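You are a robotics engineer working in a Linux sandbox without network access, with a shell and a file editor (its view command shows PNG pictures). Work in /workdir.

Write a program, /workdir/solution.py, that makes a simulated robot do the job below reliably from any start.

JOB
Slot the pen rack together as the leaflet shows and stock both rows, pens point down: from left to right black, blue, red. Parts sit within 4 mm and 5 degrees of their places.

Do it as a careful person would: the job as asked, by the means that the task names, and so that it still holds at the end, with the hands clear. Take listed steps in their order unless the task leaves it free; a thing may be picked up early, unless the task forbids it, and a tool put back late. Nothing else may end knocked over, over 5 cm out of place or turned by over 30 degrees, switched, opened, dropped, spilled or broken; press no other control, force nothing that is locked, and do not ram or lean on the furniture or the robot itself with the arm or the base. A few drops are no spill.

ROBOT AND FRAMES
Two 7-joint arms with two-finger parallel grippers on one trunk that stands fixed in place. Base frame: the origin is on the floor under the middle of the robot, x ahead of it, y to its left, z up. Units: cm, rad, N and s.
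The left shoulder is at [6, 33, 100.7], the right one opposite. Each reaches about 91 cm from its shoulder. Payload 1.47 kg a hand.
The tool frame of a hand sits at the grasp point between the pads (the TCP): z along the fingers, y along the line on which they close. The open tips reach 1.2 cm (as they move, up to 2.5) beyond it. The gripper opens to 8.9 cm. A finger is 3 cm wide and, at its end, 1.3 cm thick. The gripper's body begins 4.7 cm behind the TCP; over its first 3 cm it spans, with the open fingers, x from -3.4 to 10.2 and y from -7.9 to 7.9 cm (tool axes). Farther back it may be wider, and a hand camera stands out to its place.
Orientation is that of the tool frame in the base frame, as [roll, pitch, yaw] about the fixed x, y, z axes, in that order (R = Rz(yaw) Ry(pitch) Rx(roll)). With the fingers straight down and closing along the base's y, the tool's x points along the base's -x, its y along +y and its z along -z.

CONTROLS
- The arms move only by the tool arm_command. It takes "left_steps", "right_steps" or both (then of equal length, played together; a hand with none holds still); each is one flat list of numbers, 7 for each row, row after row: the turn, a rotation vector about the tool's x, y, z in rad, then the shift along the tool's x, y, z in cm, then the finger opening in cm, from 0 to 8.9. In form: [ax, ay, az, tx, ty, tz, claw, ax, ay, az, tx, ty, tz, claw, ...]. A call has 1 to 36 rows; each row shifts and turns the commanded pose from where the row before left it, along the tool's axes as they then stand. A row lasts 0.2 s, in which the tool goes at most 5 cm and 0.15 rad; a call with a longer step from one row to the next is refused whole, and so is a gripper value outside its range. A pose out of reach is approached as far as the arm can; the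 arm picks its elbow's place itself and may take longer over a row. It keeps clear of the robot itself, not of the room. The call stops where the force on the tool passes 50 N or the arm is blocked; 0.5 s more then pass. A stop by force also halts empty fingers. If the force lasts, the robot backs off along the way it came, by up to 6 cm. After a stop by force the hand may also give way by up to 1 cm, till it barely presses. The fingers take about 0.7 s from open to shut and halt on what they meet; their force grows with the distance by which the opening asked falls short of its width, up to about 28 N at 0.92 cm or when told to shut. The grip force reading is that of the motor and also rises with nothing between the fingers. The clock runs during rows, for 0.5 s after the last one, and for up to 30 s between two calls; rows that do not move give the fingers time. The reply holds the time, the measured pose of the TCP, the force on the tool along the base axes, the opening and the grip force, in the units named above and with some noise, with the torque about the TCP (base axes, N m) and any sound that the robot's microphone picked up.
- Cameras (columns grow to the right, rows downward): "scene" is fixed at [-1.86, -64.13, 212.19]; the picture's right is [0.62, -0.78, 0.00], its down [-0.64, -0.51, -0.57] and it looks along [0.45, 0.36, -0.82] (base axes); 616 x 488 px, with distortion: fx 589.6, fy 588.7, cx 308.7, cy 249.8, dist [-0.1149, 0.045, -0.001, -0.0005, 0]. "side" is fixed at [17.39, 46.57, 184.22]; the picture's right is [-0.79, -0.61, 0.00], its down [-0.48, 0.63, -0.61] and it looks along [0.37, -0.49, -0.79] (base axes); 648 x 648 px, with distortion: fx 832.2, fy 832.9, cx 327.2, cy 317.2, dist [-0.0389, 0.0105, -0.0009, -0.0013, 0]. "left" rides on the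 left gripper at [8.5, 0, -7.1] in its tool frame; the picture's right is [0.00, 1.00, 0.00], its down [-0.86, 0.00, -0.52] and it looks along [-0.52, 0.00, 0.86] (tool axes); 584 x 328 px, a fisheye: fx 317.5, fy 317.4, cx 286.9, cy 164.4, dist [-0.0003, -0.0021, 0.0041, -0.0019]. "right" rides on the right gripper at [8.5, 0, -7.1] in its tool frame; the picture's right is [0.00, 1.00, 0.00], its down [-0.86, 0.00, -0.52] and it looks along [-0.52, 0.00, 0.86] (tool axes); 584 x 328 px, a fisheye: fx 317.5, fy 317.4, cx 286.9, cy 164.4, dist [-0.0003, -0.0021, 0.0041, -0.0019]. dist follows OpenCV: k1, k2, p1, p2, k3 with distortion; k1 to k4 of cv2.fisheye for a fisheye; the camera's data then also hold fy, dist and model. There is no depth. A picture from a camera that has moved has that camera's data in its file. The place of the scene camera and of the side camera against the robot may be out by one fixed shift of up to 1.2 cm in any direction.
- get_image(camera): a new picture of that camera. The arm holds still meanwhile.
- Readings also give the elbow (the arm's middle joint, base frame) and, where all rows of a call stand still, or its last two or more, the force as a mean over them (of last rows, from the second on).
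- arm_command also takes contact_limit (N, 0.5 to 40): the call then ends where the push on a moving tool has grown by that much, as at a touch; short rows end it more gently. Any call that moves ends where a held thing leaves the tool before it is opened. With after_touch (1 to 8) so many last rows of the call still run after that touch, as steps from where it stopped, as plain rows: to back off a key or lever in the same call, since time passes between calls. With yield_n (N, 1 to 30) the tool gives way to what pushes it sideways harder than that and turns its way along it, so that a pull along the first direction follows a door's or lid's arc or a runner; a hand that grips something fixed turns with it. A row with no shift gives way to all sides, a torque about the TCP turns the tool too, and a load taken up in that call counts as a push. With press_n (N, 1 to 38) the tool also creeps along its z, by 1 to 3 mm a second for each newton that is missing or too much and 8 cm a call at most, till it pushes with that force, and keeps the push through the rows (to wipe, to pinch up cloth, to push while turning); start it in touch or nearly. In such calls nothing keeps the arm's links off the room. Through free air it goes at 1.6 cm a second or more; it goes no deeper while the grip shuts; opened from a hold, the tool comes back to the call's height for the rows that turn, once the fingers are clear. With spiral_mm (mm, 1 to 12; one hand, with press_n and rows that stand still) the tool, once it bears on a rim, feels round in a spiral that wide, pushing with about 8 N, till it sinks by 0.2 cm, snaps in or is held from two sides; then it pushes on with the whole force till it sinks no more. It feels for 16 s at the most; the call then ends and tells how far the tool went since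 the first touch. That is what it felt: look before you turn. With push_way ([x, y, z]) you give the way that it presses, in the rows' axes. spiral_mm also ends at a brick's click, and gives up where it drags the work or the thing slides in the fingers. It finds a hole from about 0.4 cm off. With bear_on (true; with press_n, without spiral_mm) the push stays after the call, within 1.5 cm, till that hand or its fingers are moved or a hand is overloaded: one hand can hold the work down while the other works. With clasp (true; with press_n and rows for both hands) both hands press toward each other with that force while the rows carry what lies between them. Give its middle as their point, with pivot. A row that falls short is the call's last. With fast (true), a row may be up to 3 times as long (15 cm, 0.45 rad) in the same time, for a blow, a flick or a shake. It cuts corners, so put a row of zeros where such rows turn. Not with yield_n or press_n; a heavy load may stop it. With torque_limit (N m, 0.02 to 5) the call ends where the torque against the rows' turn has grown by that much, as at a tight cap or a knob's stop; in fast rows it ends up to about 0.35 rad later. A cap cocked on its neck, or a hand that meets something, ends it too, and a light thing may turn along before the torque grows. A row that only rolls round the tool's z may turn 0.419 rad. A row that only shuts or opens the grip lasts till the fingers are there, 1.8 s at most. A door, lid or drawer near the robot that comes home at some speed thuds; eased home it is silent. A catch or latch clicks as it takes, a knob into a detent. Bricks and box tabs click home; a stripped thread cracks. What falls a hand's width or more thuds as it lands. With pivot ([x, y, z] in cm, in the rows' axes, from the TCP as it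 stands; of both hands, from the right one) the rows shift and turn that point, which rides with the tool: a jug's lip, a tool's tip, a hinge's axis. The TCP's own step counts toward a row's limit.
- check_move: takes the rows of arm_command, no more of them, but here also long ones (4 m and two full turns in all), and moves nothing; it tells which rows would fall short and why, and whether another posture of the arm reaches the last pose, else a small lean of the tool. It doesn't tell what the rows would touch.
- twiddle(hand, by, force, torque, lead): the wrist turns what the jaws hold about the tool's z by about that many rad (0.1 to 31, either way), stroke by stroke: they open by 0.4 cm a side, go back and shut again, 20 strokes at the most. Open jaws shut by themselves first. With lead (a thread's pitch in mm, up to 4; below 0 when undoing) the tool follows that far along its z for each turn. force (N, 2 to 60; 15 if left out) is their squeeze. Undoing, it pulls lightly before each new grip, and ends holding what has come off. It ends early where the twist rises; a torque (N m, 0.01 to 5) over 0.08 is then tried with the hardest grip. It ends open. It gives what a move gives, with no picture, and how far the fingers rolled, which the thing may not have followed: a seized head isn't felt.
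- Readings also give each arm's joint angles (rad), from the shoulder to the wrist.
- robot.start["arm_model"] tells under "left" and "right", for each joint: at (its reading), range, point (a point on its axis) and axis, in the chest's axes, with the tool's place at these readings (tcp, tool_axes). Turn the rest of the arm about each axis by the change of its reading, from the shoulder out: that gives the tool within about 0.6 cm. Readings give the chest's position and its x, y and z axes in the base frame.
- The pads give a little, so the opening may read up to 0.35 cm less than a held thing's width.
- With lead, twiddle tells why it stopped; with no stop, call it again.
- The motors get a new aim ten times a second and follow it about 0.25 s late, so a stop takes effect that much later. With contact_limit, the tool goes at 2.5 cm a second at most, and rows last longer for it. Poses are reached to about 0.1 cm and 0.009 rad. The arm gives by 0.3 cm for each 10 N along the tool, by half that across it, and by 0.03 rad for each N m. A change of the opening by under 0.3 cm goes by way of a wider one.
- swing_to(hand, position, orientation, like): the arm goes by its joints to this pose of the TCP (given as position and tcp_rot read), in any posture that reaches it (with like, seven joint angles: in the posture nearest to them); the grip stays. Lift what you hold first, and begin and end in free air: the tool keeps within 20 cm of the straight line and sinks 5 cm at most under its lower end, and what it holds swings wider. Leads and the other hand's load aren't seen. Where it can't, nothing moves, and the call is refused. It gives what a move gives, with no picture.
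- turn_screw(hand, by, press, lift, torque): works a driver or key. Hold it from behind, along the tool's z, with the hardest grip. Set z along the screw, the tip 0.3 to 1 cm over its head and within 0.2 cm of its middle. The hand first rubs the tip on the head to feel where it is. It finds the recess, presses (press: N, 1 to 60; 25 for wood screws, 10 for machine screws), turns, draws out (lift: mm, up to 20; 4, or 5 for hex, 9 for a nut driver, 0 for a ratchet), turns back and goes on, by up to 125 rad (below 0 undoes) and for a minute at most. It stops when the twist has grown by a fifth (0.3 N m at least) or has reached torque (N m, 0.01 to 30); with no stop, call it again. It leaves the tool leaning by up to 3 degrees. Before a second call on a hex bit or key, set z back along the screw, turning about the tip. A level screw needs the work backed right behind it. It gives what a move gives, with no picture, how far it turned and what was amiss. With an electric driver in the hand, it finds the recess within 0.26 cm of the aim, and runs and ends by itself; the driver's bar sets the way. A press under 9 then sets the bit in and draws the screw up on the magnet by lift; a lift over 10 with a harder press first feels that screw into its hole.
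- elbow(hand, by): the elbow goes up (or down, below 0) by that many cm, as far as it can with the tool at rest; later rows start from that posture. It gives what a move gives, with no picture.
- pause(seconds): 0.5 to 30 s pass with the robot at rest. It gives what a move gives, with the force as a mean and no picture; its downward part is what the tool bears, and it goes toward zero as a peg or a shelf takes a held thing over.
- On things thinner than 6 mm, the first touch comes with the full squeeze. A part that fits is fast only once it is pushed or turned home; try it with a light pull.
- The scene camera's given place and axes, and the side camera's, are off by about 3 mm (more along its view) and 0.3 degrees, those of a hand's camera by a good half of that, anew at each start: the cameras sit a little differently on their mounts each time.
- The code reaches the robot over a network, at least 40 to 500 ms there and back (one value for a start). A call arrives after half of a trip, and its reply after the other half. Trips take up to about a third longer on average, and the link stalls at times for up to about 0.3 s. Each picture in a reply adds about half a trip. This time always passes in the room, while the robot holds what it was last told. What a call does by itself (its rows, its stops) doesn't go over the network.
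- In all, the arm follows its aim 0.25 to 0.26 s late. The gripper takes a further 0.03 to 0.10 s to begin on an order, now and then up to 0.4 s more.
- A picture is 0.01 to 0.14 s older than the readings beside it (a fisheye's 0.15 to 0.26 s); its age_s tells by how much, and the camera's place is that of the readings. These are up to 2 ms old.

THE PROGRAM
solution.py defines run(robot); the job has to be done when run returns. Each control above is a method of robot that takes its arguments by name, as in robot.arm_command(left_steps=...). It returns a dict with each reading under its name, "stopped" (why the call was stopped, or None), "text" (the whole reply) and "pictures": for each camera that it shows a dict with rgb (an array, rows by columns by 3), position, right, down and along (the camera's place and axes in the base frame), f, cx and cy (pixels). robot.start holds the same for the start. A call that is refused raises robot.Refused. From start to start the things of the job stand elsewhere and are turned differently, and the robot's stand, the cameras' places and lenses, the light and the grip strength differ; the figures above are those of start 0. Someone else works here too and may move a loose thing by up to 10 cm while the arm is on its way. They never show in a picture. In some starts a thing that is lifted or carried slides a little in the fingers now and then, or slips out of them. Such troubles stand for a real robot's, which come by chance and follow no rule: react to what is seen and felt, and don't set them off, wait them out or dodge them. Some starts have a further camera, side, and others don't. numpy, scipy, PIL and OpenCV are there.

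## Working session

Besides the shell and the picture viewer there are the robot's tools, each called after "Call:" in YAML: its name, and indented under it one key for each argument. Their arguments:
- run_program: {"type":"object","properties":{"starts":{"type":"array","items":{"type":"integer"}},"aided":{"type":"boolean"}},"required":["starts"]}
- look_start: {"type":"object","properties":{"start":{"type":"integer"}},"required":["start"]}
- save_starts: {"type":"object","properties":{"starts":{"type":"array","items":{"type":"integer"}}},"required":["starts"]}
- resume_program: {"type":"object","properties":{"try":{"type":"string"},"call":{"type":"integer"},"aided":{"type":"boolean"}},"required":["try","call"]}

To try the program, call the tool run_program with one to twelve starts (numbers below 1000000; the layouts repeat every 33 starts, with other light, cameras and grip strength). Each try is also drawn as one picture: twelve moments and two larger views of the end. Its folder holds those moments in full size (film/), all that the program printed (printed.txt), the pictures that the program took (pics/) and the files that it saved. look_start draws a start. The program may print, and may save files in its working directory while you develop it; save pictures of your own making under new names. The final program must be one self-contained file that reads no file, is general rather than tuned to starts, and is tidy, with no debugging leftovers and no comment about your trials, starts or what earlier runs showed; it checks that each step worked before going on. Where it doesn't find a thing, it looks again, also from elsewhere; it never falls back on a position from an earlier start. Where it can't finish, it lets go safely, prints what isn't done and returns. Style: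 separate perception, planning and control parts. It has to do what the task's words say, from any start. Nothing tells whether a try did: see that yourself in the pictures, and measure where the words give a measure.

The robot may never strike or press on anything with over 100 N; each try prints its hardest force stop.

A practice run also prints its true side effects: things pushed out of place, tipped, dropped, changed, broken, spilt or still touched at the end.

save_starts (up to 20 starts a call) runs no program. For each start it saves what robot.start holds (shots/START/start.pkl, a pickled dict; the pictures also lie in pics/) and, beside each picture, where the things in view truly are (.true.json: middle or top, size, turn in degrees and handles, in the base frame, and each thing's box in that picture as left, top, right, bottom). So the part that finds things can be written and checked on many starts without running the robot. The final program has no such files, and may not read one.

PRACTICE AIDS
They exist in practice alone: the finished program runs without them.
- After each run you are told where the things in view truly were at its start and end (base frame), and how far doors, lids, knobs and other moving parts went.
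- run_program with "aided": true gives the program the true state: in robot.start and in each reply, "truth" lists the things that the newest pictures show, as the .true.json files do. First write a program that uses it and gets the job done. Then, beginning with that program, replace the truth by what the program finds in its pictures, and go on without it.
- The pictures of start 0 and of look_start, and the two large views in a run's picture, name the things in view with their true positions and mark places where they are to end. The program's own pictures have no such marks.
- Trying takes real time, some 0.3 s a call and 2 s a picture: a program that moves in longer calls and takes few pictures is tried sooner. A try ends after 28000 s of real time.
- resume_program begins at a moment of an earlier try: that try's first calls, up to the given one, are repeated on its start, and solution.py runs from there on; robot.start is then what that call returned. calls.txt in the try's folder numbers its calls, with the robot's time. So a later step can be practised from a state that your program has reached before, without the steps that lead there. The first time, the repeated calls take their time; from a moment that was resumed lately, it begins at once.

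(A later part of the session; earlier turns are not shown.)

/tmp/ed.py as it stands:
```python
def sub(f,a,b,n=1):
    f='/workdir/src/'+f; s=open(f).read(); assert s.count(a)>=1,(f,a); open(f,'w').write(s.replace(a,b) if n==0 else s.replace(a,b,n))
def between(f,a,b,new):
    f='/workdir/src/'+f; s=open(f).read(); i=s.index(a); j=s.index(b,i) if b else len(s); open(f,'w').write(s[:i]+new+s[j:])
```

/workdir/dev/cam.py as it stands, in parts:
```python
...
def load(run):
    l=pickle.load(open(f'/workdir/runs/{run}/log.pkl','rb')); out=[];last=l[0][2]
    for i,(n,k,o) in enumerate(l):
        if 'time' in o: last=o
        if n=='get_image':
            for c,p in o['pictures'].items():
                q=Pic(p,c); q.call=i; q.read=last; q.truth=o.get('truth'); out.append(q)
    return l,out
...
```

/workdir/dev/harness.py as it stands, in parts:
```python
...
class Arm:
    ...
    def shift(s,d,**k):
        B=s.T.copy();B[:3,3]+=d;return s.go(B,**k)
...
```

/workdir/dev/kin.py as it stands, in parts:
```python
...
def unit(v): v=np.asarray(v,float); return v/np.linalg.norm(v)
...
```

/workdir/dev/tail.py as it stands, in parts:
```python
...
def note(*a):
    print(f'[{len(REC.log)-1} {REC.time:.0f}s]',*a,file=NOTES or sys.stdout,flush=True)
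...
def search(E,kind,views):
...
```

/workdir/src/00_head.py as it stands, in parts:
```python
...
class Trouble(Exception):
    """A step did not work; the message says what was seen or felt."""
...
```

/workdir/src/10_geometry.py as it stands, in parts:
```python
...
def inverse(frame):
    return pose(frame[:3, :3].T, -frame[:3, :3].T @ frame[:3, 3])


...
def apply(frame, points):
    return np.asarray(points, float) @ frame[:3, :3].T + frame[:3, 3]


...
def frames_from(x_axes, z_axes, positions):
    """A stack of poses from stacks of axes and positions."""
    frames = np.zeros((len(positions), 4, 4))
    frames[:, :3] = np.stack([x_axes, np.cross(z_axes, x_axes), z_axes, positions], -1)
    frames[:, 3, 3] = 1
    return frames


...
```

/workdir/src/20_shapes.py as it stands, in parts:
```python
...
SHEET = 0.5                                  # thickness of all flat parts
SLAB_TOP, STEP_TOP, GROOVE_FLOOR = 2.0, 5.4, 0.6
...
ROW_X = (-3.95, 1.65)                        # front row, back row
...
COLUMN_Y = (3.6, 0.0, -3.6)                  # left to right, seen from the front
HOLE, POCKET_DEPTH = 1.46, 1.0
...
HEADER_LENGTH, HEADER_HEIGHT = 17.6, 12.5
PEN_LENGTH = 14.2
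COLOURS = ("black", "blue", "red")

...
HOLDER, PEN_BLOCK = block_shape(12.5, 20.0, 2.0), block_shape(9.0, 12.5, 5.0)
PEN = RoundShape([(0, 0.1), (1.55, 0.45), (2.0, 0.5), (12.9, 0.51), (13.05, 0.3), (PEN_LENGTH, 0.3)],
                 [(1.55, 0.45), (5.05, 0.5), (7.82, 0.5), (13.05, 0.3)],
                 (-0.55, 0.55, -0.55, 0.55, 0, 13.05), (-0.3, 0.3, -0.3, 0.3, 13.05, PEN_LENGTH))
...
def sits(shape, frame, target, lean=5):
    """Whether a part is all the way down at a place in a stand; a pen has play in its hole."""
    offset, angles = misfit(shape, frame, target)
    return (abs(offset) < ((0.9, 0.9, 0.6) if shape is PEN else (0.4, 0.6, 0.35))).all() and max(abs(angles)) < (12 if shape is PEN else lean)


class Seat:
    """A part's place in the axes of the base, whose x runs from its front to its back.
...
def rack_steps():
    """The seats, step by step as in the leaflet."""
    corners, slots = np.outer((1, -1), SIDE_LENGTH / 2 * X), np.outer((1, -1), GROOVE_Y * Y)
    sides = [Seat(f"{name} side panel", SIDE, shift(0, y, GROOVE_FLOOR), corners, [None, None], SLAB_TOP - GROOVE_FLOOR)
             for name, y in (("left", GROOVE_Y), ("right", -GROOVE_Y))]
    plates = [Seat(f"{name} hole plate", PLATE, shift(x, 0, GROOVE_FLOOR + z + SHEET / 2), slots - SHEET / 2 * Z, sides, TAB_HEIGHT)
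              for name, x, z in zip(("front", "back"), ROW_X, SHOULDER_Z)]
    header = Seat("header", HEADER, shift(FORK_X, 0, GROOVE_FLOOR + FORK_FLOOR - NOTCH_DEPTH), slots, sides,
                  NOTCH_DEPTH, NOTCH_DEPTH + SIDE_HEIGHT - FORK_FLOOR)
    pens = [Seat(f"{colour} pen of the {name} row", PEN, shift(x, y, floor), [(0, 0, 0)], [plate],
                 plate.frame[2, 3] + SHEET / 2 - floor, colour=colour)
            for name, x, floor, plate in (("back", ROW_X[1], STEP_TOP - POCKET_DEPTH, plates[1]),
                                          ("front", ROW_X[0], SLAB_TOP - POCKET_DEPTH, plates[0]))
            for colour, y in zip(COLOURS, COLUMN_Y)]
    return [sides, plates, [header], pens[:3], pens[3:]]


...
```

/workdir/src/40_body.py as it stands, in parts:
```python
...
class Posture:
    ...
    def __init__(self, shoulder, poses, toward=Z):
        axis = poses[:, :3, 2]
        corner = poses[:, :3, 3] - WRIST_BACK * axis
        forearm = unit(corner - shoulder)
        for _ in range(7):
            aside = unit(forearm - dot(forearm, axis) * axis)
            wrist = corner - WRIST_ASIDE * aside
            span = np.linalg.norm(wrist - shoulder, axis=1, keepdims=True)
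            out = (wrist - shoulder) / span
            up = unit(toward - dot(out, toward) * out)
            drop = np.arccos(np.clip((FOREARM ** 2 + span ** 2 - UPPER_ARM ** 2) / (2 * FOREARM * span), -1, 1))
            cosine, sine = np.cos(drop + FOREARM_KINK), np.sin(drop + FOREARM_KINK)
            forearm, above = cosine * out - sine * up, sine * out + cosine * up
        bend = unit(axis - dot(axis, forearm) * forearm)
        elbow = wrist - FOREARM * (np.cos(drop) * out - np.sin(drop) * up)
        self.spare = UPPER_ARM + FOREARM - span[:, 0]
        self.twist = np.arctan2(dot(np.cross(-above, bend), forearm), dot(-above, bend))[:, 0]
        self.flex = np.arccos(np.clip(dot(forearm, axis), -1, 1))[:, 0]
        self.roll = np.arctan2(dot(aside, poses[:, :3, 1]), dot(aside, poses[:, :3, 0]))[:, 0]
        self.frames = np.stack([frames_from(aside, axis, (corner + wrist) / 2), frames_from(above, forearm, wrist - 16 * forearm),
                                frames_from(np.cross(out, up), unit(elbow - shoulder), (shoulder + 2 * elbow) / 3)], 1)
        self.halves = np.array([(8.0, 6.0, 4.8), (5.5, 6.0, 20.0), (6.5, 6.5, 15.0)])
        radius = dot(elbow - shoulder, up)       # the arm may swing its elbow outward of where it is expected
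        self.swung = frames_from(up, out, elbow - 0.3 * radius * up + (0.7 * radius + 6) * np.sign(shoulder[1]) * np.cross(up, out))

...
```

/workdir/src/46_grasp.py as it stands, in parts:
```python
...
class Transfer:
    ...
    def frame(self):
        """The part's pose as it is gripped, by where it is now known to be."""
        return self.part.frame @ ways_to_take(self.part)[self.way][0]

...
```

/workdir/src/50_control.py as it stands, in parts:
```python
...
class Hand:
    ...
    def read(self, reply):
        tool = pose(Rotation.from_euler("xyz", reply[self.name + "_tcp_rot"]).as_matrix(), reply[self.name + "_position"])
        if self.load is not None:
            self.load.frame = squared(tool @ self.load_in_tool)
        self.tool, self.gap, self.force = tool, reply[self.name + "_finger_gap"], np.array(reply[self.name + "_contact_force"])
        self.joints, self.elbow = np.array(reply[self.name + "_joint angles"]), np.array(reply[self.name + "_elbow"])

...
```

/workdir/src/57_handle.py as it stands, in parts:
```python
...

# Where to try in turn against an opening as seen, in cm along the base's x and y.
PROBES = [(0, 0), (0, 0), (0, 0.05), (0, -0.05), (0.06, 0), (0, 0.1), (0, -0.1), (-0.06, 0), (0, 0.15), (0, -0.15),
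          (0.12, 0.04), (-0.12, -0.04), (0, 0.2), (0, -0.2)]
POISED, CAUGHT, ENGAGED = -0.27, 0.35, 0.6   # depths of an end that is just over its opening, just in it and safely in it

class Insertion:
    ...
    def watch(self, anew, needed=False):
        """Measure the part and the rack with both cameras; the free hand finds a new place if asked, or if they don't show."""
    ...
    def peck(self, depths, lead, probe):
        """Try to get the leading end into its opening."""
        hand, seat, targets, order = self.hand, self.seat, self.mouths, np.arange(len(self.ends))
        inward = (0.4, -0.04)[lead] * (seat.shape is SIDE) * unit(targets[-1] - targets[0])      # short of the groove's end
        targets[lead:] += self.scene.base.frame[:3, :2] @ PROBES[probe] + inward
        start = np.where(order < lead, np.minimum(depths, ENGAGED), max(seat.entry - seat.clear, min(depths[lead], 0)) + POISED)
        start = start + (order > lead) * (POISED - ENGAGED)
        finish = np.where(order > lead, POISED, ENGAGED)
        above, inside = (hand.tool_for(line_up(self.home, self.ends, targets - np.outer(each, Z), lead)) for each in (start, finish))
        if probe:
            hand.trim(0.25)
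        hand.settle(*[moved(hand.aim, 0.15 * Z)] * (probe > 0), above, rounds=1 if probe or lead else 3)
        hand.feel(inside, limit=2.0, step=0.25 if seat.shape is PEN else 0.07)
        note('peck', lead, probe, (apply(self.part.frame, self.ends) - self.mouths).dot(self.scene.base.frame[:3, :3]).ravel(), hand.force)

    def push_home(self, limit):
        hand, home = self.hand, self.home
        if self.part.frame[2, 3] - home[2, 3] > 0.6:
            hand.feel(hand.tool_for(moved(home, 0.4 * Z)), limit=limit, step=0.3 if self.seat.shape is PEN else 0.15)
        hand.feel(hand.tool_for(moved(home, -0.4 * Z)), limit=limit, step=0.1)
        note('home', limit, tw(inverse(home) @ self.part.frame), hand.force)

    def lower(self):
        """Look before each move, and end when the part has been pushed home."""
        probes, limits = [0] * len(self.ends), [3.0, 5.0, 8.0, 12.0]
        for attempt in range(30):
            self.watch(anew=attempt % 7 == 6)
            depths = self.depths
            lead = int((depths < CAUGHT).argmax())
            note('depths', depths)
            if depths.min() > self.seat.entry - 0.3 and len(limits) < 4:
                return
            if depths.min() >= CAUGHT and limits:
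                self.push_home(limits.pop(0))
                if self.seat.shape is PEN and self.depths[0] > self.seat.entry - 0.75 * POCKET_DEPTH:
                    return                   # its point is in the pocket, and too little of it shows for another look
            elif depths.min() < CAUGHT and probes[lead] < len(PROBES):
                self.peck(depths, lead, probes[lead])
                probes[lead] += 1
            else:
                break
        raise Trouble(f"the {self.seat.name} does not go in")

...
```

```bash
cd /workdir && rm -rf /tmp/src_bak_9 && cp -r src /tmp/src_bak_9 && grep -n "posture.frames\|posture.halves\|\.halves = \|\.swung\|seat.ends\|seat.entry\|\.entry\|\.clear\b\|\.hover" src/*.py | cut -c1-170; cat src/36_strays.py
```

```text
src/10_geometry.py:124:        self.halves = np.reshape(np.array(halves, float), (-1, 3))
src/20_shapes.py:209:        self.entry, self.clear, self.colour = entry, clear or entry, colour
src/20_shapes.py:210:        self.hover, self.kind = self.clear + 1.2, (shape, colour)
src/38_scene.py:132:        points = apply(moved(seat.frame, seat.entry * Z), seat.ends)
src/40_body.py:55:        self.halves = np.array([(8.0, 6.0, 4.8), (5.5, 6.0, 20.0), (6.5, 6.5, 15.0)])
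src/40_body.py:57:        self.swung = frames_from(up, out, elbow - 0.3 * radius * up + (0.7 * radius + 6) * np.sign(shoulder[1]) * np.cross(up, out))
src/40_body.py:80:        return Boxes.joined([self.hand.placed(tool), Boxes(posture.frames[0], posture.halves)])
src/40_body.py:85:        frames = np.concatenate([poses[:, None] @ self.hand.frames, posture.frames, posture.swung[:, None]], 1)
src/40_body.py:86:        return obstacles.gaps(frames, np.vstack([self.hand.halves, posture.halves + 0.7, (10, 7, 8)])), posture
src/47_order.py:41:            placing = np.min([rate_strokes(hand, grasps, with_spins(PLATE, [self.scene.home(seat)]), seat.hover, later).max(1)
src/47_order.py:54:            return [self.scene.home(seat)], [0.0], seat.hover
src/47_order.py:64:                self.best_transfer([plate], [self.scene.home(seat)], seat.hover, self.standing_sides(), self.scene.loose(SIDE)).rating
src/47_order.py:82:            transfers = [self.any_transfer(some, [self.scene.home(seat)], seat.hover)
src/57_handle.py:142:        self.ends = apply(inverse(self.place) @ seat.frame, seat.ends)[self.order]
src/57_handle.py:174:        start = np.where(order < lead, np.minimum(depths, ENGAGED), max(seat.entry - seat.clear, min(depths[lead], 0)) + POISED)
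src/57_handle.py:199:            if depths.min() > self.seat.entry - 0.3 and len(limits) < 4:
src/57_handle.py:203:                if self.seat.shape is PEN and self.depths[0] > self.seat.entry - 0.75 * POCKET_DEPTH:
src/57_handle.py:217:            hover = hand.tool_for(moved(self.home, self.seat.hover * Z))
src/60_job.py:41:            self.arms.travel(hand, self.arms.above(hand, moved(tool, seat.hover * Z)))
# ======================================================================
# Perception: finding a part that has fallen, in whatever attitude
# ======================================================================

SEARCH_HEIGHT = 20.0
ASTRAY = np.array([0.3, 0.3, 0.3, 0.04, 0.04, 0.04])
SHOWS = {HEADER: ["white", "blue"], HOLDER: ["black"], PEN_BLOCK: ["black"]}      # the other things show only white
LYING = {SIDE: spin(X, 90), PLATE: np.eye(4), HEADER: spin(Y, 90), PEN: spin(Y, 90)}
LOOKALIKES = {SIDE: [spin(Z, 180)], PLATE: [shift(0, y) for y in COLUMN_Y if y], HEADER: [shift(0, 0, HEADER_HEIGHT) @ spin(X, 180)],
              PEN: [shift(0, 0, 12.87) @ spin(X, 180)]}                           # motions that leave much of a part's outline in place


def table_map(views, others):
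    """Which cells of the plan grid lie on the table top."""
    green = cv2.morphologyEx((plan_maps(views, "table", TABLE_Z, others)[1] > 0.5).astype(np.uint8), cv2.MORPH_OPEN, np.ones((5, 5)))
    return cv2.fillConvexPoly(0 * green, cv2.convexHull(cv2.findNonZero(green)), 1) > 0 if green.any() else green > 0


def cells_of(points):
    return np.rint((points - [WORK_AREA[0][0], WORK_AREA[1][0], TABLE_Z + CELL / 2]) / CELL).astype(int)


def look_up(array, points):
    """Values of a plan map or of a volume at points; outside it, those of its border."""
    return np.take(array, np.ravel_multi_index(np.moveaxis(cells_of(points), -1, 0)[:array.ndim], array.shape, mode="clip"))


def widen(mask, pixels):
    return cv2.dilate(mask.astype(np.float32), cv2.getStructuringElement(cv2.MORPH_ELLIPSE, (2 * pixels + 1,) * 2))


def marks_of(shape, colour):
    """Points of a part by what shows there: a colour or an edge."""
    if shape is PEN:
        return {colour: np.outer(np.r_[1.9:4.9:0.4, 8.2:12.9:0.4], Z), "white": np.outer([0.9, 5.5, 6.0, 6.5, 7.0, 7.4, 13.6], Z)}
    inner = apply(shape.boxes.frames[0], RANDOM.uniform(-13, 13, (6000, 3)) * (shape.boxes.halves[0] > SHEET))
    inner = inner[shape.boxes.holds(inner) & (np.linalg.norm(inner[:, None] - shape.points, axis=2).min(1) > 0.5)]
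    if shape is PLATE:
        inner = inner[(abs(inner[:, 0]) > HOLE / 2) | (abs(inner[:, 1:2] - COLUMN_Y).min(1) > HOLE / 2)]
    return {"white": inner[:50], "edge": RANDOM.permutation(shape.points)[:70]}


def news_in(view, things, table, kinds):
    """How far off the known things are in each pixel, and for each kind of mark an image that is
    1 where it shows unexplained, near 0 where it may belong to something else and -1 where it does not show."""
    eye, rays = view.pose[:3, 3], view.camera.rays() @ view.pose[:3, :3].T
    depth = (TABLE_Z - eye[2]) / np.minimum(rays[..., 2], -1e-3)
    strange = ~look_up(table, eye + depth[..., None] * rays)
    explained = {kind: strange.copy() for kind in kinds}
    for thing in [None] + things:
        distance = (view.blocked if thing is None else thing.boxes.grown(0.1)).distances(eye, rays)
        for kind in kinds:
            own = thing is None or thing.shape is LEAFLET or kind in (thing.colour, *SHOWS.get(thing.shape, ["white"]))
            explained[kind][distance < depth] = own
        depth = np.minimum(depth, distance)
    images = {}
    for kind in kinds:
        if kind == "edge":
            edges = cv2.Canny(np.clip(view.image, 0, 255).astype(np.uint8), 25, 50) * (widen(tinted(view.image, "white"), 2) > 0.5)
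            edges[widen(explained[kind], 3) > 0] = 0
            for thing in things:
                outline = Outline(view, thing.shape, thing.frame, Boxes.joined(other.boxes for other in things if other is not thing))
                for pixel, along in zip(outline.pixels, 4 * outline.tangent):
                    cv2.line(edges, np.rint(pixel - along).astype(int), np.rint(pixel + along).astype(int), 0, 4)
            pixels_off = np.minimum(cv2.distanceTransform((edges == 0).astype(np.uint8), cv2.DIST_L2, 3), 20.0)
            images[kind] = np.exp(-0.5 * (pixels_off / 3.0) ** 2)
        else:
            images[kind] = widen(tinted(view.image, kind), 1) * (2 - 0.85 * widen(explained[kind], 2)) - 1
    return depth, images


def clue_volumes(views, things, table, kinds):
    """For each kind of mark and each cell over the table, how much the views speak for such a mark there."""
    grid = np.stack([plan_grid(TABLE_Z + height) for height in np.arange(CELL / 2, SEARCH_HEIGHT, CELL)], 2).astype(np.float32)
    totals, count = {kind: np.zeros(grid.shape[:3], np.float32) for kind in kinds}, 1.0
    for view in views:
        depth, images = news_in(view, things, table, kinds)
        pixels = np.rint(view.project(grid)).astype(int)
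        index = np.ravel_multi_index((pixels[..., 1], pixels[..., 0]), depth.shape, mode="clip")
        seen = ((pixels >= 0) & (pixels < view.camera.size)).all(-1)
        seen &= np.linalg.norm(grid - view.pose[:3, 3], axis=-1) < np.take(depth, index) + 0.2
        count = count + seen
        for kind in kinds:
            totals[kind] += seen * np.take(images[kind], index)
    over = np.pad(np.repeat(widen(table, 8)[1:-1, 1:-1, None] > 0, grid.shape[2] - 1, 2), ((1, 1), (1, 1), (0, 1)))
    return grid, {kind: np.where(over, total / count, -1) for kind, total in totals.items()}


def likely_poses(marks, attitudes, origin, grid, volumes, count):
    """Poses at which a part's marks meet the clues: many random ones are shaken and thinned out in turn.

    Half of them start from the given attitudes, turned about the upright, and more of them start near the origin.
    """
    middle, weights = np.vstack(list(marks.values())).mean(0), sum(np.maximum(volume - 0.25, 0) ** 3 for volume in volumes.values())
    weights = weights / (12 + np.linalg.norm((grid - origin)[..., :2], axis=-1)) ** 2
    if not weights.any():
        return []
    soft = {kind: gaussian_filter(maximum_filter(volume, 2), 1.0) for kind, volume in volumes.items()}

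    def scores(rotations, places, clues):
        points = {kind: (own - middle) @ rotations.as_matrix().transpose(0, 2, 1) + places[:, None] for kind, own in marks.items()}
        return sum(np.where(at[..., 2] > TABLE_Z - 0.3, look_up(clues[kind], at), -1).mean(1) for kind, at in points.items())

    size, anchors = 30000, np.vstack(list(marks.values()))
    usual = (Rotation.from_rotvec(np.outer(RANDOM.uniform(0, 2 * math.pi, size // 2), Z))
             * Rotation.from_matrix(RANDOM.choice(attitudes, size // 2)[:, :3, :3]))
    rotations = Rotation.concatenate([usual, Rotation.from_quat(RANDOM.normal(size=(size // 2, 4)))])
    places = (grid.reshape(-1, 3)[RANDOM.choice(weights.size, size, p=weights.ravel() / weights.sum(dtype=float))]
              - rotations.apply(RANDOM.choice(anchors, size) - middle))
    for keep, stride, clues in ((4000, 1.5, soft), (1500, 1.0, soft), (600, 0.6, soft), (250, 0.4, volumes), (100, 0.2, volumes)):
        merit = scores(rotations, places, clues)
        best = np.argsort(-merit)[:keep]
        rotations, places, merit = rotations[best], places[best], merit[best]
        for _ in range(12 + 6000 // keep):
            steps = stride * RANDOM.normal(size=(keep, 6)) * (RANDOM.random((keep, 6)) < 0.5)
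            turned, shifted = rotations * Rotation.from_rotvec(steps[:, 3:] / 6), places + rotations.apply(steps[:, :3])
            trial = scores(turned, shifted, clues)
            better = trial > merit
            rotations = Rotation.from_quat(np.where(better[:, None], turned.as_quat(), rotations.as_quat()))
            places[better], merit[better] = shifted[better], trial[better]
    poses = []
    for index in np.argsort(-merit):
        frame = pose(rotations[index].as_matrix(), places[index]) @ shift(*-middle)
        if all(np.linalg.norm(apply(frame, anchors) - apply(other, anchors), axis=1).max() > 1.2 for other in poses):
            poses.append(frame)
    return poses[:count]


def pen_agreement(pen, colour, views, others):
    """How many more points along a pen show its colour where they should, and only there, than don't."""
    heights, total = np.r_[0.2:1.3:0.15, 2.0:4.8:0.6, 5.6:7.5:0.6, 8.3:11.4:0.6, 11.6:12.8:0.15], 0
    points, coloured = apply(pen, np.outer(heights, Z)), (heights > 7.8) | (abs(heights - 3.3) < 1.7)
    for view in views:
        seen = view.sees(points, others) & (np.linalg.norm(np.cross(unit(view.pose[:3, 3] - points), pen[:3, 2]), axis=1) > 0.4)
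        total += np.where(tinted(view.colours(view.project(points)[None])[0], colour) == coloured, 1, -1)[seen].sum()
    return total


def let_fall(shape, frame, others):
    """The pose at which a part stops if it falls straight down."""
    falls = np.array([moved(frame, -drop * Z) for drop in np.arange(0, max(0.1, shape.boxes.placed(frame).lowest - TABLE_Z), 0.1)])
    rooms = others.gaps(falls[:, None] @ shape.boxes.frames, shape.boxes.halves).min(1)
    return falls[np.cumprod(rooms > min(rooms[0], 0) - 0.05).sum() - 1]


def could_rest(shape, frame, points, others):
    """Whether a part with these points in it could be at a pose: borne by something, and not for the most part inside it."""
    boxes = shape.boxes.placed(frame)
    borne = boxes.lowest < TABLE_Z + REST_HEIGHT + 0.6 or others.gaps(boxes.frames, boxes.halves).min() < 0.6
    return borne and boxes.lowest > TABLE_Z - 0.6 and others.holds(apply(frame, points)).mean() < 0.5


def find_stray(shape, colour, views, things, table, last, hints):
    """The best fit of a part anywhere over the table, among the things that are known, or None.

    It was last known to be at one pose, and the hints are further poses to try.
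    """
    marks, others = marks_of(shape, colour), Boxes.joined(thing.boxes for thing in things)
    attitudes = [last, LYING[shape], spin(X, 180) @ LYING[shape]]
    guesses = likely_poses(marks, attitudes, apply(last, shape.middle), *clue_volumes(views, things, table, list(marks)), 8)
    if shape is PLATE:
        guesses += [fit.frame for fit in find_plates(views, others)[:2]]

    def best_fits(frames):
        fits = [Fit(shape, frame, views, 2 * ASTRAY, others, frame @ shift(*shape.middle), reaches=(8, 4, 2.5, 2)) for frame in frames]
        fits = [fit for fit in fits if could_rest(shape, fit.frame, marks[colour or "white"], others)
                and colour in (None, colour and pen_colour(fit.frame, views, others))]
        return sorted(fits, key=lambda fit: -fit.evidence - (pen_agreement(fit.frame, colour, views, others) if colour else 0))

    leading = best_fits(guesses + hints + [let_fall(shape, last, others)])[:2]
    return next(iter(best_fits([fit.frame @ motion for fit in leading for motion in [np.eye(4)] + LOOKALIKES[shape]])), None)


def facing_up(part, views, others):
    """The pose of a found part, with the header's print in front, a plate's z axis up and a pen's x axis up."""
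    frame = part.frame
    if part.shape is HEADER and print_faces_front(frame, views, others) < 0:
        return frame @ spin(Z, 180)
    if part.shape is PLATE and frame[2, 2] < 0:
        return frame @ spin(Y, 180)
    return frame @ spin(Z, heading(frame[2, :2])) if part.shape is PEN else frame
```

```bash
cd /workdir && cat > dev/endstate.py <<'E'
"""endstate.py RUNGLOB: last true offsets of the pens against their seats"""
import pickle,glob,sys,re,numpy as np,gc
A=[]
for d in sorted(sum((glob.glob('/workdir/runs/'+g) for g in sys.argv[1:]),[])):
    try: L=pickle.load(open(d+'/log.pkl','rb'))
    except Exception: continue
    b=None; P={}
    for n,k,o in L:
        if not o.get('pictures'): continue
        T=o.get('truth',[])
        b=next((t for t in T if t['name']=='pen rack base'),b)
        if b is None: continue
        a=np.radians(b['yaw']+90); R=np.array([[np.cos(a),-np.sin(a)],[np.sin(a),np.cos(a)]])
        for t in T:
            if t['name']!='click pen': continue
            p=(np.array(t['centre'][:2])-b['centre'][:2])@R
            for x,z in ((1.65,85.5),(-3.95,82.1)):
                for y in (3.6,0,-3.6):
                    if abs(t['centre'][2]-z)<.3 and np.hypot(p[0]-x,p[1]-y)<1.7: P[x,y]=(np.hypot(p[0]-x,p[1]-y),t['tilt'])
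    if P: print(d.split('/')[-1],' '.join(f'{o:.2f}/{t}' for o,t in P.values())); A+=P.values()
    del L; gc.collect()
A=np.array(A); print(len(A),'offset>0.4',(A[:,0]>.4).mean(),'tilt>5',(A[:,1]>5).mean(),np.percentile(A,[50,90,99],0))
E
python3 dev/endstate.py '025_*' '026_*'
```

```text
025_start21 0.53/5 0.49/6 0.25/0 0.25/0 0.54/4 0.53/3
025_start22 0.60/5 0.27/0 0.34/4 0.21/4 0.32/3 0.60/4
025_start25 0.25/0 0.46/4 0.27/0 0.40/4 0.15/0 0.32/3
025_start27 0.43/4 0.43/3 0.60/6 0.32/3 0.40/5 0.25/1
025_start32 0.54/5 0.43/3 0.39/5 0.53/3 0.43/3 0.54/4
025_start36 0.18/3 0.46/4 0.35/3 0.40/4 0.46/4 0.27/3
025_start41 0.27/7 0.49/4 0.40/3 0.46/2 0.05/1
025_start42 0.60/4 0.60/5 0.32/4 0.21/3 0.25/0 0.39/3
025_start45 0.68/9 0.05/0 0.18/0 0.55/9 0.25/4 0.25/4
025_start47 0.43/3 0.11/0 0.49/4 0.59/4 0.53/4 0.46/4
025_start48 0.43/4 0.46/3 0.34/5 0.34/1 0.36/2 0.46/4
026_start50 0.34/4 0.43/4 0.30/3 0.35/0 0.25/0 0.18/3
026_start51 0.33/3 0.48/6 0.45/1 0.50/3 0.23/2 0.33/2
026_start52 0.60/8 0.56/7 0.32/6 0.50/6 0.61/6 0.39/4
026_start56 0.68/7 0.39/6 0.49/2 0.32/4 0.60/4 0.32/2
026_start60 0.59/4 0.60/6 0.55/4 0.27/0 0.39/3 0.18/2
026_start62 0.47/3 0.39/5 0.30/0 0.60/4 0.36/3 0.32/0
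101 offset>0.4 0.504950495049505 tilt>5 0.13861386138613863 [[0.40311289 4.        ]
 [0.60207973 6.        ]
 [0.68007353 9.        ]]
```

```bash
cd /workdir && cat > dev/penhist.py <<'E'
"""penhist.py RUNGLOB: history of each seated pen's true offset and tilt"""
import pickle,glob,sys,re,numpy as np,gc
for d in sorted(sum((glob.glob('/workdir/runs/'+g) for g in sys.argv[1:]),[])):
    try: L=pickle.load(open(d+'/log.pkl','rb'))
    except Exception: continue
    b=None; P={}
    N=open(d+'/notes.txt').read().split('\n')
    seated=[(int(l[1:].split()[0]),l.split('SEATED ')[1]) for l in N if 'SEATED' in l and 'pen' in l]
    for i,(n,k,o) in enumerate(L):
        if not o.get('pictures'): continue
        T=o.get('truth',[])
        b=next((t for t in T if t['name']=='pen rack base'),b)
        if b is None: continue
        a=np.radians(b['yaw']+90); R=np.array([[np.cos(a),-np.sin(a)],[np.sin(a),np.cos(a)]])
        for t in T:
            if t['name']!='click pen': continue
            p=(np.array(t['centre'][:2])-b['centre'][:2])@R
            for x,z,row in ((1.65,85.5,'back'),(-3.95,82.1,'front')):
                for y,c in ((3.6,'black'),(0,'blue'),(-3.6,'red')):
                    if abs(t['centre'][2]-z)<.3 and np.hypot(p[0]-x,p[1]-y)<1.7:
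                        h=P.setdefault(f'{c} pen of the {row} row',[]); e=(round(p[0]-x,1),round(p[1]-y,1),t['tilt'])
                        if not h or abs(h[-1][1][2]-e[2])>1 or np.hypot(h[-1][1][0]-e[0],h[-1][1][1]-e[1])>.25: h.append((i,e))
    print(d.split('/')[-1])
    for c,name in seated:
        homes=[l.split('home ')[1][:60] for l in N if ' home ' in l and c-8<int(l[1:].split()[0])<=c]
        print('  ',c,name[:22],len(homes),' '.join(f'{i}:{e[0]:+.1f},{e[1]:+.1f}/{e[2]}' for i,e in P.get(name,[])),'|',homes[-1] if homes else '')
    del L; gc.collect()
E
python3 dev/penhist.py '025_start4[15]' '025_start21' '025_start27' '026_start5[16]' '026_start60'
```

```text
025_start21
   333 black pen of the back  1 329:+0.0,+0.1/0 334:-0.3,-0.1/3 366:-0.4,-0.4/5 | 3.0 [ 0.11  0.08  0.   -0.   -0.04 -0.12] [-0.3 -0.5  0.4]
   370 blue pen of the back r 1 366:-0.1,-0.1/1 371:+0.4,+0.2/5 | 3.0 [-0.19  0.    0.07  0.03  0.26 -0.16] [-0.8 -0.1  0. ]
   425 red pen of the back ro 1 421:+0.0,-0.2/1 | 3.0 [ 0.05 -0.17  0.11 -0.28 -0.26 -0.39] [-0.8  0.1  1.3]
   468 red pen of the front r 1 464:-0.2,-0.1/1 | 5.0 [ 0.09  0.04  0.06  0.12 -0.26  0.04] [-0.8 -0.8  1. ]
   505 blue pen of the front  1 501:+0.0,+0.0/0 506:-0.2,+0.3/3 546:+0.4,+0.3/4 | 3.0 [-0.04 -0.06  0.04 -0.43 -0.03  0.06] [-0.4  0.1  0.4]
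   545 black pen of the front 1 541:+0.2,+0.0/1 546:+0.3,-0.4/3 | 3.0 [ 0.11  0.1  -0.05  0.11 -0.12  0.14] [-0.1 -0.5  1. ]
025_start27
   314 black pen of the back  1 310:+0.2,+0.1/0 315:-0.3,-0.2/4 463:-0.3,+0.4/4 471:-0.1,+0.6/6 476:-0.1,+0.4/4 | 3.0 [ 0.    0.11  0.1   0.11 -0.13 -0.25] [-0.2  0.9  0.3]
   351 blue pen of the back r 1 347:+0.1,+0.1/0 352:-0.3,+0.2/3 467:-0.1,+0.4/4 471:-0.1,+0.7/5 476:-0.1,+0.4/3 | 3.0 [-0.04 -0.    0.08  0.09  0.    0.1 ] [0.7 0.  0.7]
   388 red pen of the back ro 1 384:+0.1,-0.2/0 389:+0.4,-0.2/2 459:+0.2,-0.2/0 471:+0.5,+0.7/8 476:+0.5,+0.4/6 | 3.0 [-0.   -0.11  0.01  0.1  -0.24 -0.3 ] [-0.1 -1.2  0.1]
   425 blue pen of the front  1 421:-0.0,+0.0/0 426:+0.2,+0.3/3 471:+0.3,+0.5/5 505:+0.3,-0.2/3 | 3.0 [ 0.03 -0.1   0.02 -0.24 -0.2  -0.31] [-0.1  0.3  0. ]
   504 black pen of the front 1 500:+0.3,+0.2/5 | 3.0 [ 0.02 -0.03  0.36 -0.1  -0.12 -0.02] [ 1.1  0.3 -0.3]
   541 red pen of the front r 1 537:-0.2,-0.1/1 | 3.0 [ 0.11  0.11  0.1  -0.11 -0.24 -0.16] [ 0.7 -0.4 -0.1]
025_start41
   354 black pen of the back  1 350:-0.4,-0.0/1 424:+0.2,-0.0/6 | 3.0 [-0.11 -0.07 -0.02 -0.06 -0.08  0.11] [-0.4  0.5  1. ]
   391 blue pen of the back r 1 387:-0.0,-0.1/0 392:+0.2,-0.1/2 424:+0.5,-0.2/4 | 3.0 [-0.03 -0.01  0.12 -0.01 -0.41 -0.02] [-0.8  0.   1.2]
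   428 red pen of the back ro 1 424:+0.2,-0.1/0 429:+0.4,+0.2/3 | 3.0 [ 0.08 -0.08  0.04 -0.04  0.04  0.33] [-0.9  0.   1.2]
   576 blue pen of the front  1 572:-0.3,+0.1/0 577:-0.4,+0.1/2 | 3.0 [-0.06  0.01 -0.04  0.06  0.35  0.11] [ 0.9 -0.5 -0.6]
   621 black pen of the front 1 617:-0.0,+0.1/1 | 3.0 [-0.09  0.03  0.01  0.24  0.22 -0.14] [0.5 0.3 0.3]
025_start45
   316 black pen of the back  1 312:-0.0,-0.0/1 317:-0.4,+0.2/4 323:-0.4,-0.2/5 506:-0.1,-0.4/6 510:+0.1,-0.7/8 513:-0.5,-0.3/9 | 3.0 [ 0.15 -0.06 -0.01 -0.04 -0.33 -0.08] [ 0.3 -0.4  0.4]
   353 blue pen of the back r 1 349:+0.1,+0.0/1 354:+0.4,+0.3/3 386:+0.1,-0.3/3 506:+0.4,-0.5/5 513:+0.1,+0.0/0 | 3.0 [ 0.11  0.05  0.1   0.03  0.26 -0.02] [0.1 0.1 0.6]
   428 red pen of the back ro 1 386:+0.1,-0.1/1 429:+0.2,-0.4/3 510:+0.4,-0.7/5 513:+0.1,-0.3/2 537:+0.1,-0.1/0 | 3.0 [ 0.04 -0.02 -0.01  0.11  0.1   0.26] [ 0.   0.1 -0.3]
   465 red pen of the front r 1 461:-0.2,-0.2/1 498:-0.2,+0.5/6 502:+0.2,+0.5/8 510:+0.5,+0.4/7 513:+0.2,+0.6/9 541:+0.6,+0.2/9 | 3.0 [-0.02 -0.14  0.12 -0.35 -0.03 -0.01] [ 0.   0.6 -0.1]
   549 blue pen of the front  1 545:+0.1,+0.0/2 550:-0.2,+0.1/4 | 8.0 [ 0.04 -0.02  0.11  0.03 -0.06 -0.01] [ 0.  -0.6  1.6]
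   588 black pen of the front 1 584:+0.2,-0.1/1 589:-0.2,+0.2/4 | 3.0 [0.1  0.05 0.02 0.12 0.02 0.08] [0.3 0.2 0.2]
026_start51
   336 red pen of the back ro 1 337:-0.2,+0.2/2 385:-0.2,-0.4/4 | 3.0 [ 0.02 -0.01  0.04  0.11  0.3  -0.18] [0.5 0.4 0.3]
   391 blue pen of the back r 2 392:+0.3,-0.4/2 427:+0.3,+0.3/5 | 5.0 [-0.02 -0.11 -0.09 -0.28  0.01 -0.04] [ 0.4 -1.1  3.9]
   426 black pen of the back  1 427:+0.4,+0.2/1 | 3.0 [ 0.06  0.11 -0.08  0.05 -0.22 -0.05] [ 0.2 -0.4  0.9]
   462 blue pen of the front  1 463:-0.3,+0.3/3 | 3.0 [0.11 0.04 0.02 0.45 0.11 0.11] [0.1 0.1 0.6]
   500 black pen of the front 1 501:+0.2,+0.1/2 | 3.0 [ 0.17 -0.08  0.04 -0.29 -0.23 -0.07] [0.7 0.8 0.3]
   535 red pen of the front r 1 536:-0.2,-0.3/2 | 3.0 [-0.12  0.1   0.02  0.36  0.08  0.12] [-0.5  0.4 -0.4]
026_start56
   328 red pen of the back ro 1 329:+0.4,+0.2/4 373:+0.5,+0.5/7 | 3.0 [ 0.04 -0.17  0.05 -0.12  0.07 -0.3 ] [-0.2 -1.1  0.7]
   405 blue pen of the back r 1 406:+0.2,-0.3/5 | 3.0 [-0.01 -0.07 -0.19 -0.24  0.2   0.18] [-0.6  0.3  0.4]
   458 black pen of the back  1 459:+0.5,+0.2/2 | 3.0 [ 0.02  0.13 -0.06  0.35  0.03 -0.16] [0.2 0.3 0.2]
   493 black pen of the front 1 494:+0.3,-0.2/4 | 3.0 [ 0.05 -0.03 -0.08 -0.12  0.06  0.01] [-0.1  0.   0.4]
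   530 blue pen of the front  1 531:+0.5,+0.4/4 | 3.0 [ 0.02 -0.13  0.07 -0.12 -0.12 -0.39] [-0.1  0.3  1.5]
   565 red pen of the front r 1 566:-0.2,-0.2/2 | 3.0 [-0.02  0.1   0.01  0.06  0.14 -0.08] [ 0.2 -0.2  0.4]
026_start60
   315 black pen of the back  1 316:+0.2,+0.1/0 402:+0.6,-0.2/4 | 3.0 [0.02 0.15 0.06 0.39 0.13 0.2 ] [ 0.7 -0.1  0.6]
   401 blue pen of the back r 1 402:+0.5,+0.4/6 | 8.0 [ 0.24 -0.08  0.09  0.06 -0.14 -0.01] [0.6 1.9 0.4]
   437 red pen of the back ro 1 438:+0.6,+0.0/4 | 3.0 [-0.06 -0.02  0.09 -0.03 -0.15 -0.23] [0.1 0.5 0.2]
   472 blue pen of the front  1 473:-0.2,+0.1/0 | 3.0 [-0.16 -0.05  0.11 -0.08  0.1  -0.02] [-0.3 -0.6  0.7]
   508 black pen of the front 1 509:-0.2,+0.3/3 | 3.0 [-0.1  -0.11  0.05 -0.21  0.26 -0.06] [-1.2  0.9  0.8]
   543 red pen of the front r 1 544:+0.2,+0.1/2 | 3.0 [ 0.12 -0.08 -0.01 -0.09 -0.07  0.07] [0.1 0.3 1.7]
```

View /workdir/start0/pics/000_side.png

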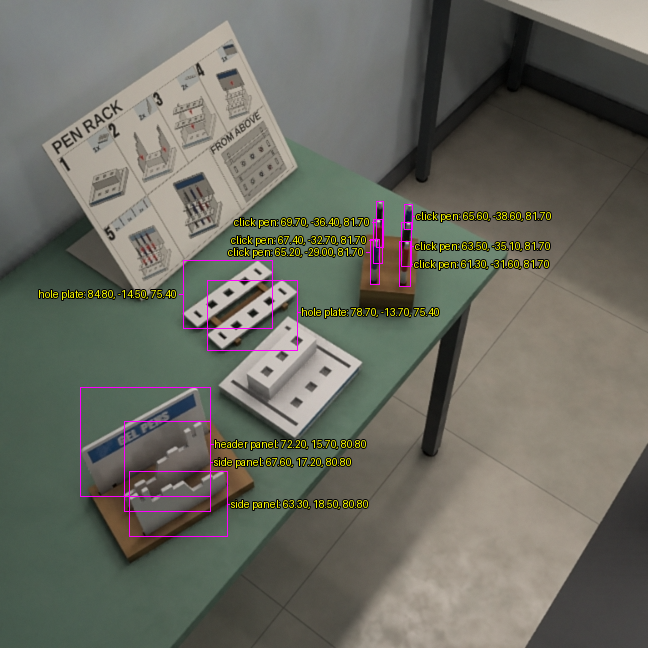

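```bash
cd /workdir && python3 -c "
import json
j=json.load(open('shots/0/pics/000_side.true.json')); print(j.keys())
for k,v in j.items():
    if k!='things': print(k,str(v)[:1500])
for t in j['things']: print(str(t)[:200])
" | head -40
```

```text
dict_keys(['time_s', 'things'])
time_s 0.0
{'name': 'side panel', 'centre': [63.3, 18.5, 80.8], 'size': [0.5, 12.9, 12.4], 'yaw': -18.0, 'tilt': 0, 'foot_top_z': [74.6, 87.0], 'box': [129, 471, 227, 536]}
{'name': 'hole plate', 'centre': [78.7, -13.7, 75.4], 'size': [16.6, 3.8, 0.5], 'yaw': -98.0, 'tilt': 0, 'foot_top_z': [75.2, 75.7], 'box': [207, 280, 297, 350]}
{'name': 'side panel', 'centre': [67.6, 17.2, 80.8], 'size': [0.5, 12.9, 12.4], 'yaw': 162.0, 'tilt': 0, 'foot_top_z': [74.6, 87.0], 'box': [124, 421, 210, 511]}
{'name': 'hole plate', 'centre': [84.8, -14.5, 75.4], 'size': [16.6, 3.8, 0.5], 'yaw': -98.0, 'tilt': 0, 'foot_top_z': [75.2, 75.7], 'box': [183, 260, 272, 328]}
{'name': 'header panel', 'centre': [72.2, 15.7, 80.8], 'size': [17.6, 0.5, 12.5], 'yaw': -108.0, 'tilt': 3, 'foot_top_z': [74.6, 87.1], 'box': [80, 387, 210, 496]}
{'name': 'click pen', 'centre': [61.3, -31.6, 81.7], 'size': [1.3, 1.1, 14.2], 'yaw': -59.0, 'tilt': 0, 'foot_top_z': [74.6, 88.8], 'box': [399, 241, 410, 286]}
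{'name': 'click pen', 'centre': [63.5, -35.1, 81.7], 'size': [1.3, 1.1, 14.2], 'yaw': 11.0, 'tilt': 0, 'foot_top_z': [74.6, 88.8], 'box': [401, 222, 411, 266]}
{'name': 'click pen', 'centre': [65.6, -38.6, 81.7], 'size': [1.3, 1.1, 14.2], 'yaw': 81.0, 'tilt': 0, 'foot_top_z': [74.6, 88.8], 'box': [404, 204, 412, 229]}
{'name': 'click pen', 'centre': [65.2, -29.0, 81.7], 'size': [1.3, 1.1, 14.2], 'yaw': 151.0, 'tilt': 0, 'foot_top_z': [74.6, 88.8], 'box': [370, 239, 379, 284]}
{'name': 'click pen', 'centre': [67.4, -32.7, 81.7], 'size': [1.3, 1.1, 14.2], 'yaw': -139.0, 'tilt': 0, 'foot_top_z': [74.6, 88.8], 'box': [373, 219, 382, 263]}
{'name': 'click pen', 'centre': [69.7, -36.4, 81.7], 'size': [1.3, 1.1, 14.2], 'yaw': -69.0, 'tilt': 0, 'foot_top_z': [74.6, 88.8], 'box': [376, 201, 383, 247]}
{'name': 'arm sleeve pack', 'centre': [38.0, 60.0, 98.1], 'size': [14.1, 23.3, 2.2], 'yaw': -6.0, 'tilt': 0, 'foot_top_z': [97.0, 99.2]}
{'name': 'arm sleeve pack', 'centre': [22.0, 60.0, 98.1], 'size': [14.0, 23.2, 2.2], 'yaw': -1.0, 'tilt': 0, 'foot_top_z': [97.0, 99.2]}
{'name': 'date bag', 'centre': [36.0, 60.6, 65.4], 'size': [22.9, 24.4, 4.8], 'yaw': 3.0, 'tilt': 0, 'foot_top_z': [63.0, 67.8]}
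```

```bash
cd /workdir && cat > dev/audit2.py <<'E'
"""audit2.py RUNGLOB: measured against true lean of the pens at the audit"""
import pickle,glob,sys,re,numpy as np,gc
E=[]
for d in sorted(sum((glob.glob('/workdir/runs/'+g) for g in sys.argv[1:]),[])):
    try: L=pickle.load(open(d+'/log.pkl','rb'))
    except Exception: continue
    N=open(d+'/notes.txt').read().split('\n'); au=[i for i,l in enumerate(N) if 'AUDIT' in l]
    if not au: continue
    b=None; P={}
    for n,k,o in L:
        if not o.get('pictures'): continue
        T=o.get('truth',[])
        b=next((t for t in T if t['name']=='pen rack base'),b)
        if b is None: continue
        a=np.radians(b['yaw']+90); R=np.array([[np.cos(a),-np.sin(a)],[np.sin(a),np.cos(a)]])
        for t in T:
            if t['name']!='click pen': continue
            p=(np.array(t['centre'][:2])-b['centre'][:2])@R
            for x,z,row in ((1.65,85.5,'back'),(-3.95,82.1,'front')):
                for y,c in ((3.6,'black'),(0,'blue'),(-3.6,'red')):
                    if abs(t['centre'][2]-z)<.3 and np.hypot(p[0]-x,p[1]-y)<1.7: P[f'{c} pen of the {row} row']=t['tilt']
    out=[]
    for l in N[au[-1]:]:
        m=re.search(r'HOME (\w+ pen of the \w+ row) (\w+) \[(.*?)\] \[(.*?)\]',l)
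        if m:
            o=np.array(m[3].split(),float); a=np.array(m[4].split(),float); out.append(f'{np.hypot(*a[:2]):.1f}/{P.get(m[1])} ({np.hypot(*o[:2]):.2f})'); E.append(np.hypot(*a[:2])-P.get(m[1],np.nan))
    print(d.split('/')[-1],'  '.join(out))
print(np.nanmean(E),np.nanstd(E))
E
python3 dev/audit2.py '025_*' '026_*'
```

```text
025_start21 0.2/0 (0.22)  3.5/4 (0.10)  3.3/3 (0.18)  0.4/0 (0.12)  6.0/6 (0.33)  4.8/5 (0.17)
025_start22 4.0/4 (0.16)  3.5/3 (0.06)  4.6/4 (0.16)  4.8/4 (0.18)  0.3/0 (0.11)  5.6/5 (0.17)
025_start25 4.4/4 (0.15)  0.0/0 (0.14)  2.5/3 (0.13)  0.4/0 (0.22)  3.6/4 (0.10)  0.2/0 (0.12)
025_start27 1.4/1 (0.02)  2.7/3 (0.07)  5.3/5 (0.16)  5.7/6 (0.15)  3.9/3 (0.18)  4.8/4 (0.29)
025_start32 3.2/3 (0.09)  2.8/3 (0.14)  3.7/4 (0.11)  1.9/5 (0.31)  3.5/3 (0.07)  5.2/5 (0.11)
025_start36 4.2/4 (0.16)  4.0/4 (0.19)  2.6/3 (0.19)  3.4/3 (0.14)  4.7/4 (0.22)  2.8/3 (0.10)
025_start42 3.3/3 (0.07)  0.4/0 (0.31)  2.4/3 (0.09)  4.3/4 (0.09)  4.7/5 (0.15)  3.6/4 (0.16)
025_start45 8.4/9 (0.59)  4.0/4 (0.22)  3.4/4 (0.16)  0.5/0 (0.05)  0.4/0 (0.16)  4.0/9 (0.21)
025_start47 3.7/4 (0.05)  4.3/4 (0.23)  4.5/4 (0.28)  4.0/4 (0.10)  0.3/0 (0.12)  3.4/3 (0.05)
025_start48 0.9/1 (0.30)  2.8/2 (0.03)  3.5/4 (0.15)  5.1/5 (0.17)  3.3/3 (0.04)  3.7/4 (0.09)
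026_start50 0.3/0 (0.30)  0.2/0 (0.16)  3.0/3 (0.14)  3.2/3 (0.23)  3.5/4 (0.13)  3.9/4 (0.13)
026_start51 2.3/2 (0.21)  2.5/3 (0.07)  2.1/2 (0.23)  3.4/3 (0.16)  5.4/6 (0.25)  0.7/1 (0.41)
026_start52 5.8/6 (0.37)  5.8/6 (0.48)  4.6/4 (0.19)  6.4/6 (0.30)  4.4/7 (0.55)  7.9/8 (0.67)
026_start56 2.3/2 (0.09)  4.1/4 (0.28)  3.8/4 (0.15)  6.7/7 (0.32)  5.5/6 (0.28)  2.0/2 (0.28)
026_start60 2.3/2 (0.09)  0.2/0 (0.23)  2.8/3 (0.11)  4.3/4 (0.10)  5.9/6 (0.37)  4.3/4 (0.05)
026_start62 0.2/0 (0.21)  3.4/4 (0.10)  2.4/3 (0.10)  3.4/3 (0.09)  4.8/5 (0.25)  0.3/0 (0.25)
-0.040872110078129416 0.7588241276898573
```

```bash
cd /workdir && cat > /tmp/e1.py <<'E'
exec(open('/tmp/ed.py').read())
# wrist wedge
sub('40_body.py','''        self.frames = np.stack([frames_from(aside, axis, (corner + wrist) / 2), frames_from(above, forearm, wrist - 16 * forearm),
                                frames_from(np.cross(out, up), unit(elbow - shoulder), (shoulder + 2 * elbow) / 3)], 1)
        self.halves = np.array([(8.0, 6.0, 4.8), (5.5, 6.0, 20.0), (6.5, 6.5, 15.0)])
''','''        self.frames = np.stack([frames_from(aside, axis, (corner + wrist) / 2),         # the wrist, and its taper toward the hand
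                                frames_from(0.8 * aside + 0.6 * axis, 0.8 * axis - 0.6 * aside, wrist + 0.6 * aside + 5.8 * axis),
                                frames_from(above, forearm, wrist - 16 * forearm),
                                frames_from(np.cross(out, up), unit(elbow - shoulder), (shoulder + 2 * elbow) / 3)], 1)
        self.halves = np.array([(8.0, 6.0, 4.8), (5.0, 4.8, 2.3), (5.5, 6.0, 20.0), (6.5, 6.5, 15.0)])
''')
# pens: the barrel's shoulder must find the hole
sub('20_shapes.py','PEN_LENGTH = 14.2\n','PEN_LENGTH, PEN_POINT = 14.2, 1.55\n')
sub('20_shapes.py','[(0, 0.1), (1.55, 0.45), (2.0','[(0, 0.1), (PEN_POINT, 0.45), (2.0')
sub('20_shapes.py','[(1.55, 0.45), (5.05','[(PEN_POINT, 0.45), (5.05')
between('20_shapes.py','    pens = [Seat(f"{colour} pen','    return [sides, plates','''    pens = []
    for name, x, top, plate in (("back", ROW_X[1], STEP_TOP, plates[1]), ("front", ROW_X[0], SLAB_TOP, plates[0])):
        depth = plate.frame[2, 3] + SHEET / 2 - top + POCKET_DEPTH
        pens += [Seat(f"{colour} pen of the {name} row", PEN, shift(x, y, top - POCKET_DEPTH), [PEN_POINT * Z], [plate],
                      depth - PEN_POINT, depth, colour) for colour, y in zip(COLOURS, COLUMN_Y)]
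''')
sub('20_shapes.py','(12 if shape is PEN else lean)','(18 if shape is PEN else lean)')
between('57_handle.py','# Where to try in turn','POISED, CAUGHT','''# Where to try in turn against an opening as seen, in cm along the base's x and y; a pen has more play than a flat part.
PROBES = [(0, 0), (0, 0), (0, 0.05), (0, -0.05), (0.06, 0), (0, 0.1), (0, -0.1), (-0.06, 0), (0, 0.15), (0, -0.15),
          (0.12, 0.04), (-0.12, -0.04), (0, 0.2), (0, -0.2)]
PEN_PROBES = [(0, 0), (0, 0), (0.18, 0), (-0.18, 0), (0, 0.18), (0, -0.18), (0.2, 0.2), (-0.2, -0.2), (0.2, -0.2), (-0.2, 0.2),
              (0.36, 0), (-0.36, 0), (0, 0.36), (0, -0.36)]
PUSHES, PEN_PUSHES = (3.0, 5.0, 8.0, 12.0), (2.5, 2.5, 4.0)      # the forces with which to push home in turn
''')
sub('57_handle.py','''        self.ends = apply(inverse(self.place) @ seat.frame, seat.ends)[self.order]
''','''        self.ends = apply(inverse(self.place) @ seat.frame, seat.ends)[self.order]
        self.probes, self.pushes = (PEN_PROBES, PEN_PUSHES) if seat.shape is PEN else (PROBES, PUSHES)
''')
sub('57_handle.py','@ PROBES[probe]','@ self.probes[probe]')
sub('57_handle.py','step=0.25 if seat.shape is PEN else 0.07)','step=0.15 if seat.shape is PEN else 0.07)')
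between('57_handle.py','        probes, limits = [0]','        raise Trouble(f"the {self.seat.name} does not go in")','''        probes, pushes = [0] * len(self.ends), 0
        for attempt in range(30):
            self.watch(anew=attempt % 7 == 6)
            depths = self.depths
            lead = int((depths < CAUGHT).argmax())
            note('depths', depths)
            if depths.min() > self.seat.entry - 0.3 and pushes:
                return
            if depths.min() >= CAUGHT and pushes < len(self.pushes):
                self.push_home(self.pushes[pushes])
                pushes += 1
                if self.seat.shape is PEN and self.depths[0] > self.seat.entry - 0.75 * POCKET_DEPTH:
                    return                   # its point is in the pocket, and too little of it shows for another look
            elif depths.min() < CAUGHT and probes[lead] < len(self.probes):
                self.peck(depths, lead, probes[lead])
                probes[lead] += 1
            else:
                break
''')
E
python3 /tmp/e1.py && grep -n "PROBES" src/*.py
```

```text
src/57_handle.py:127:PROBES = [(0, 0), (0, 0), (0, 0.05), (0, -0.05), (0.06, 0), (0, 0.1), (0, -0.1), (-0.06, 0), (0, 0.15), (0, -0.15),
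src/57_handle.py:129:PEN_PROBES = [(0, 0), (0, 0), (0.18, 0), (-0.18, 0), (0, 0.18), (0, -0.18), (0.2, 0.2), (-0.2, -0.2), (0.2, -0.2), (-0.2, 0.2),
src/57_handle.py:146:        self.probes, self.pushes = (PEN_PROBES, PEN_PUSHES) if seat.shape is PEN else (PROBES, PUSHES)
```

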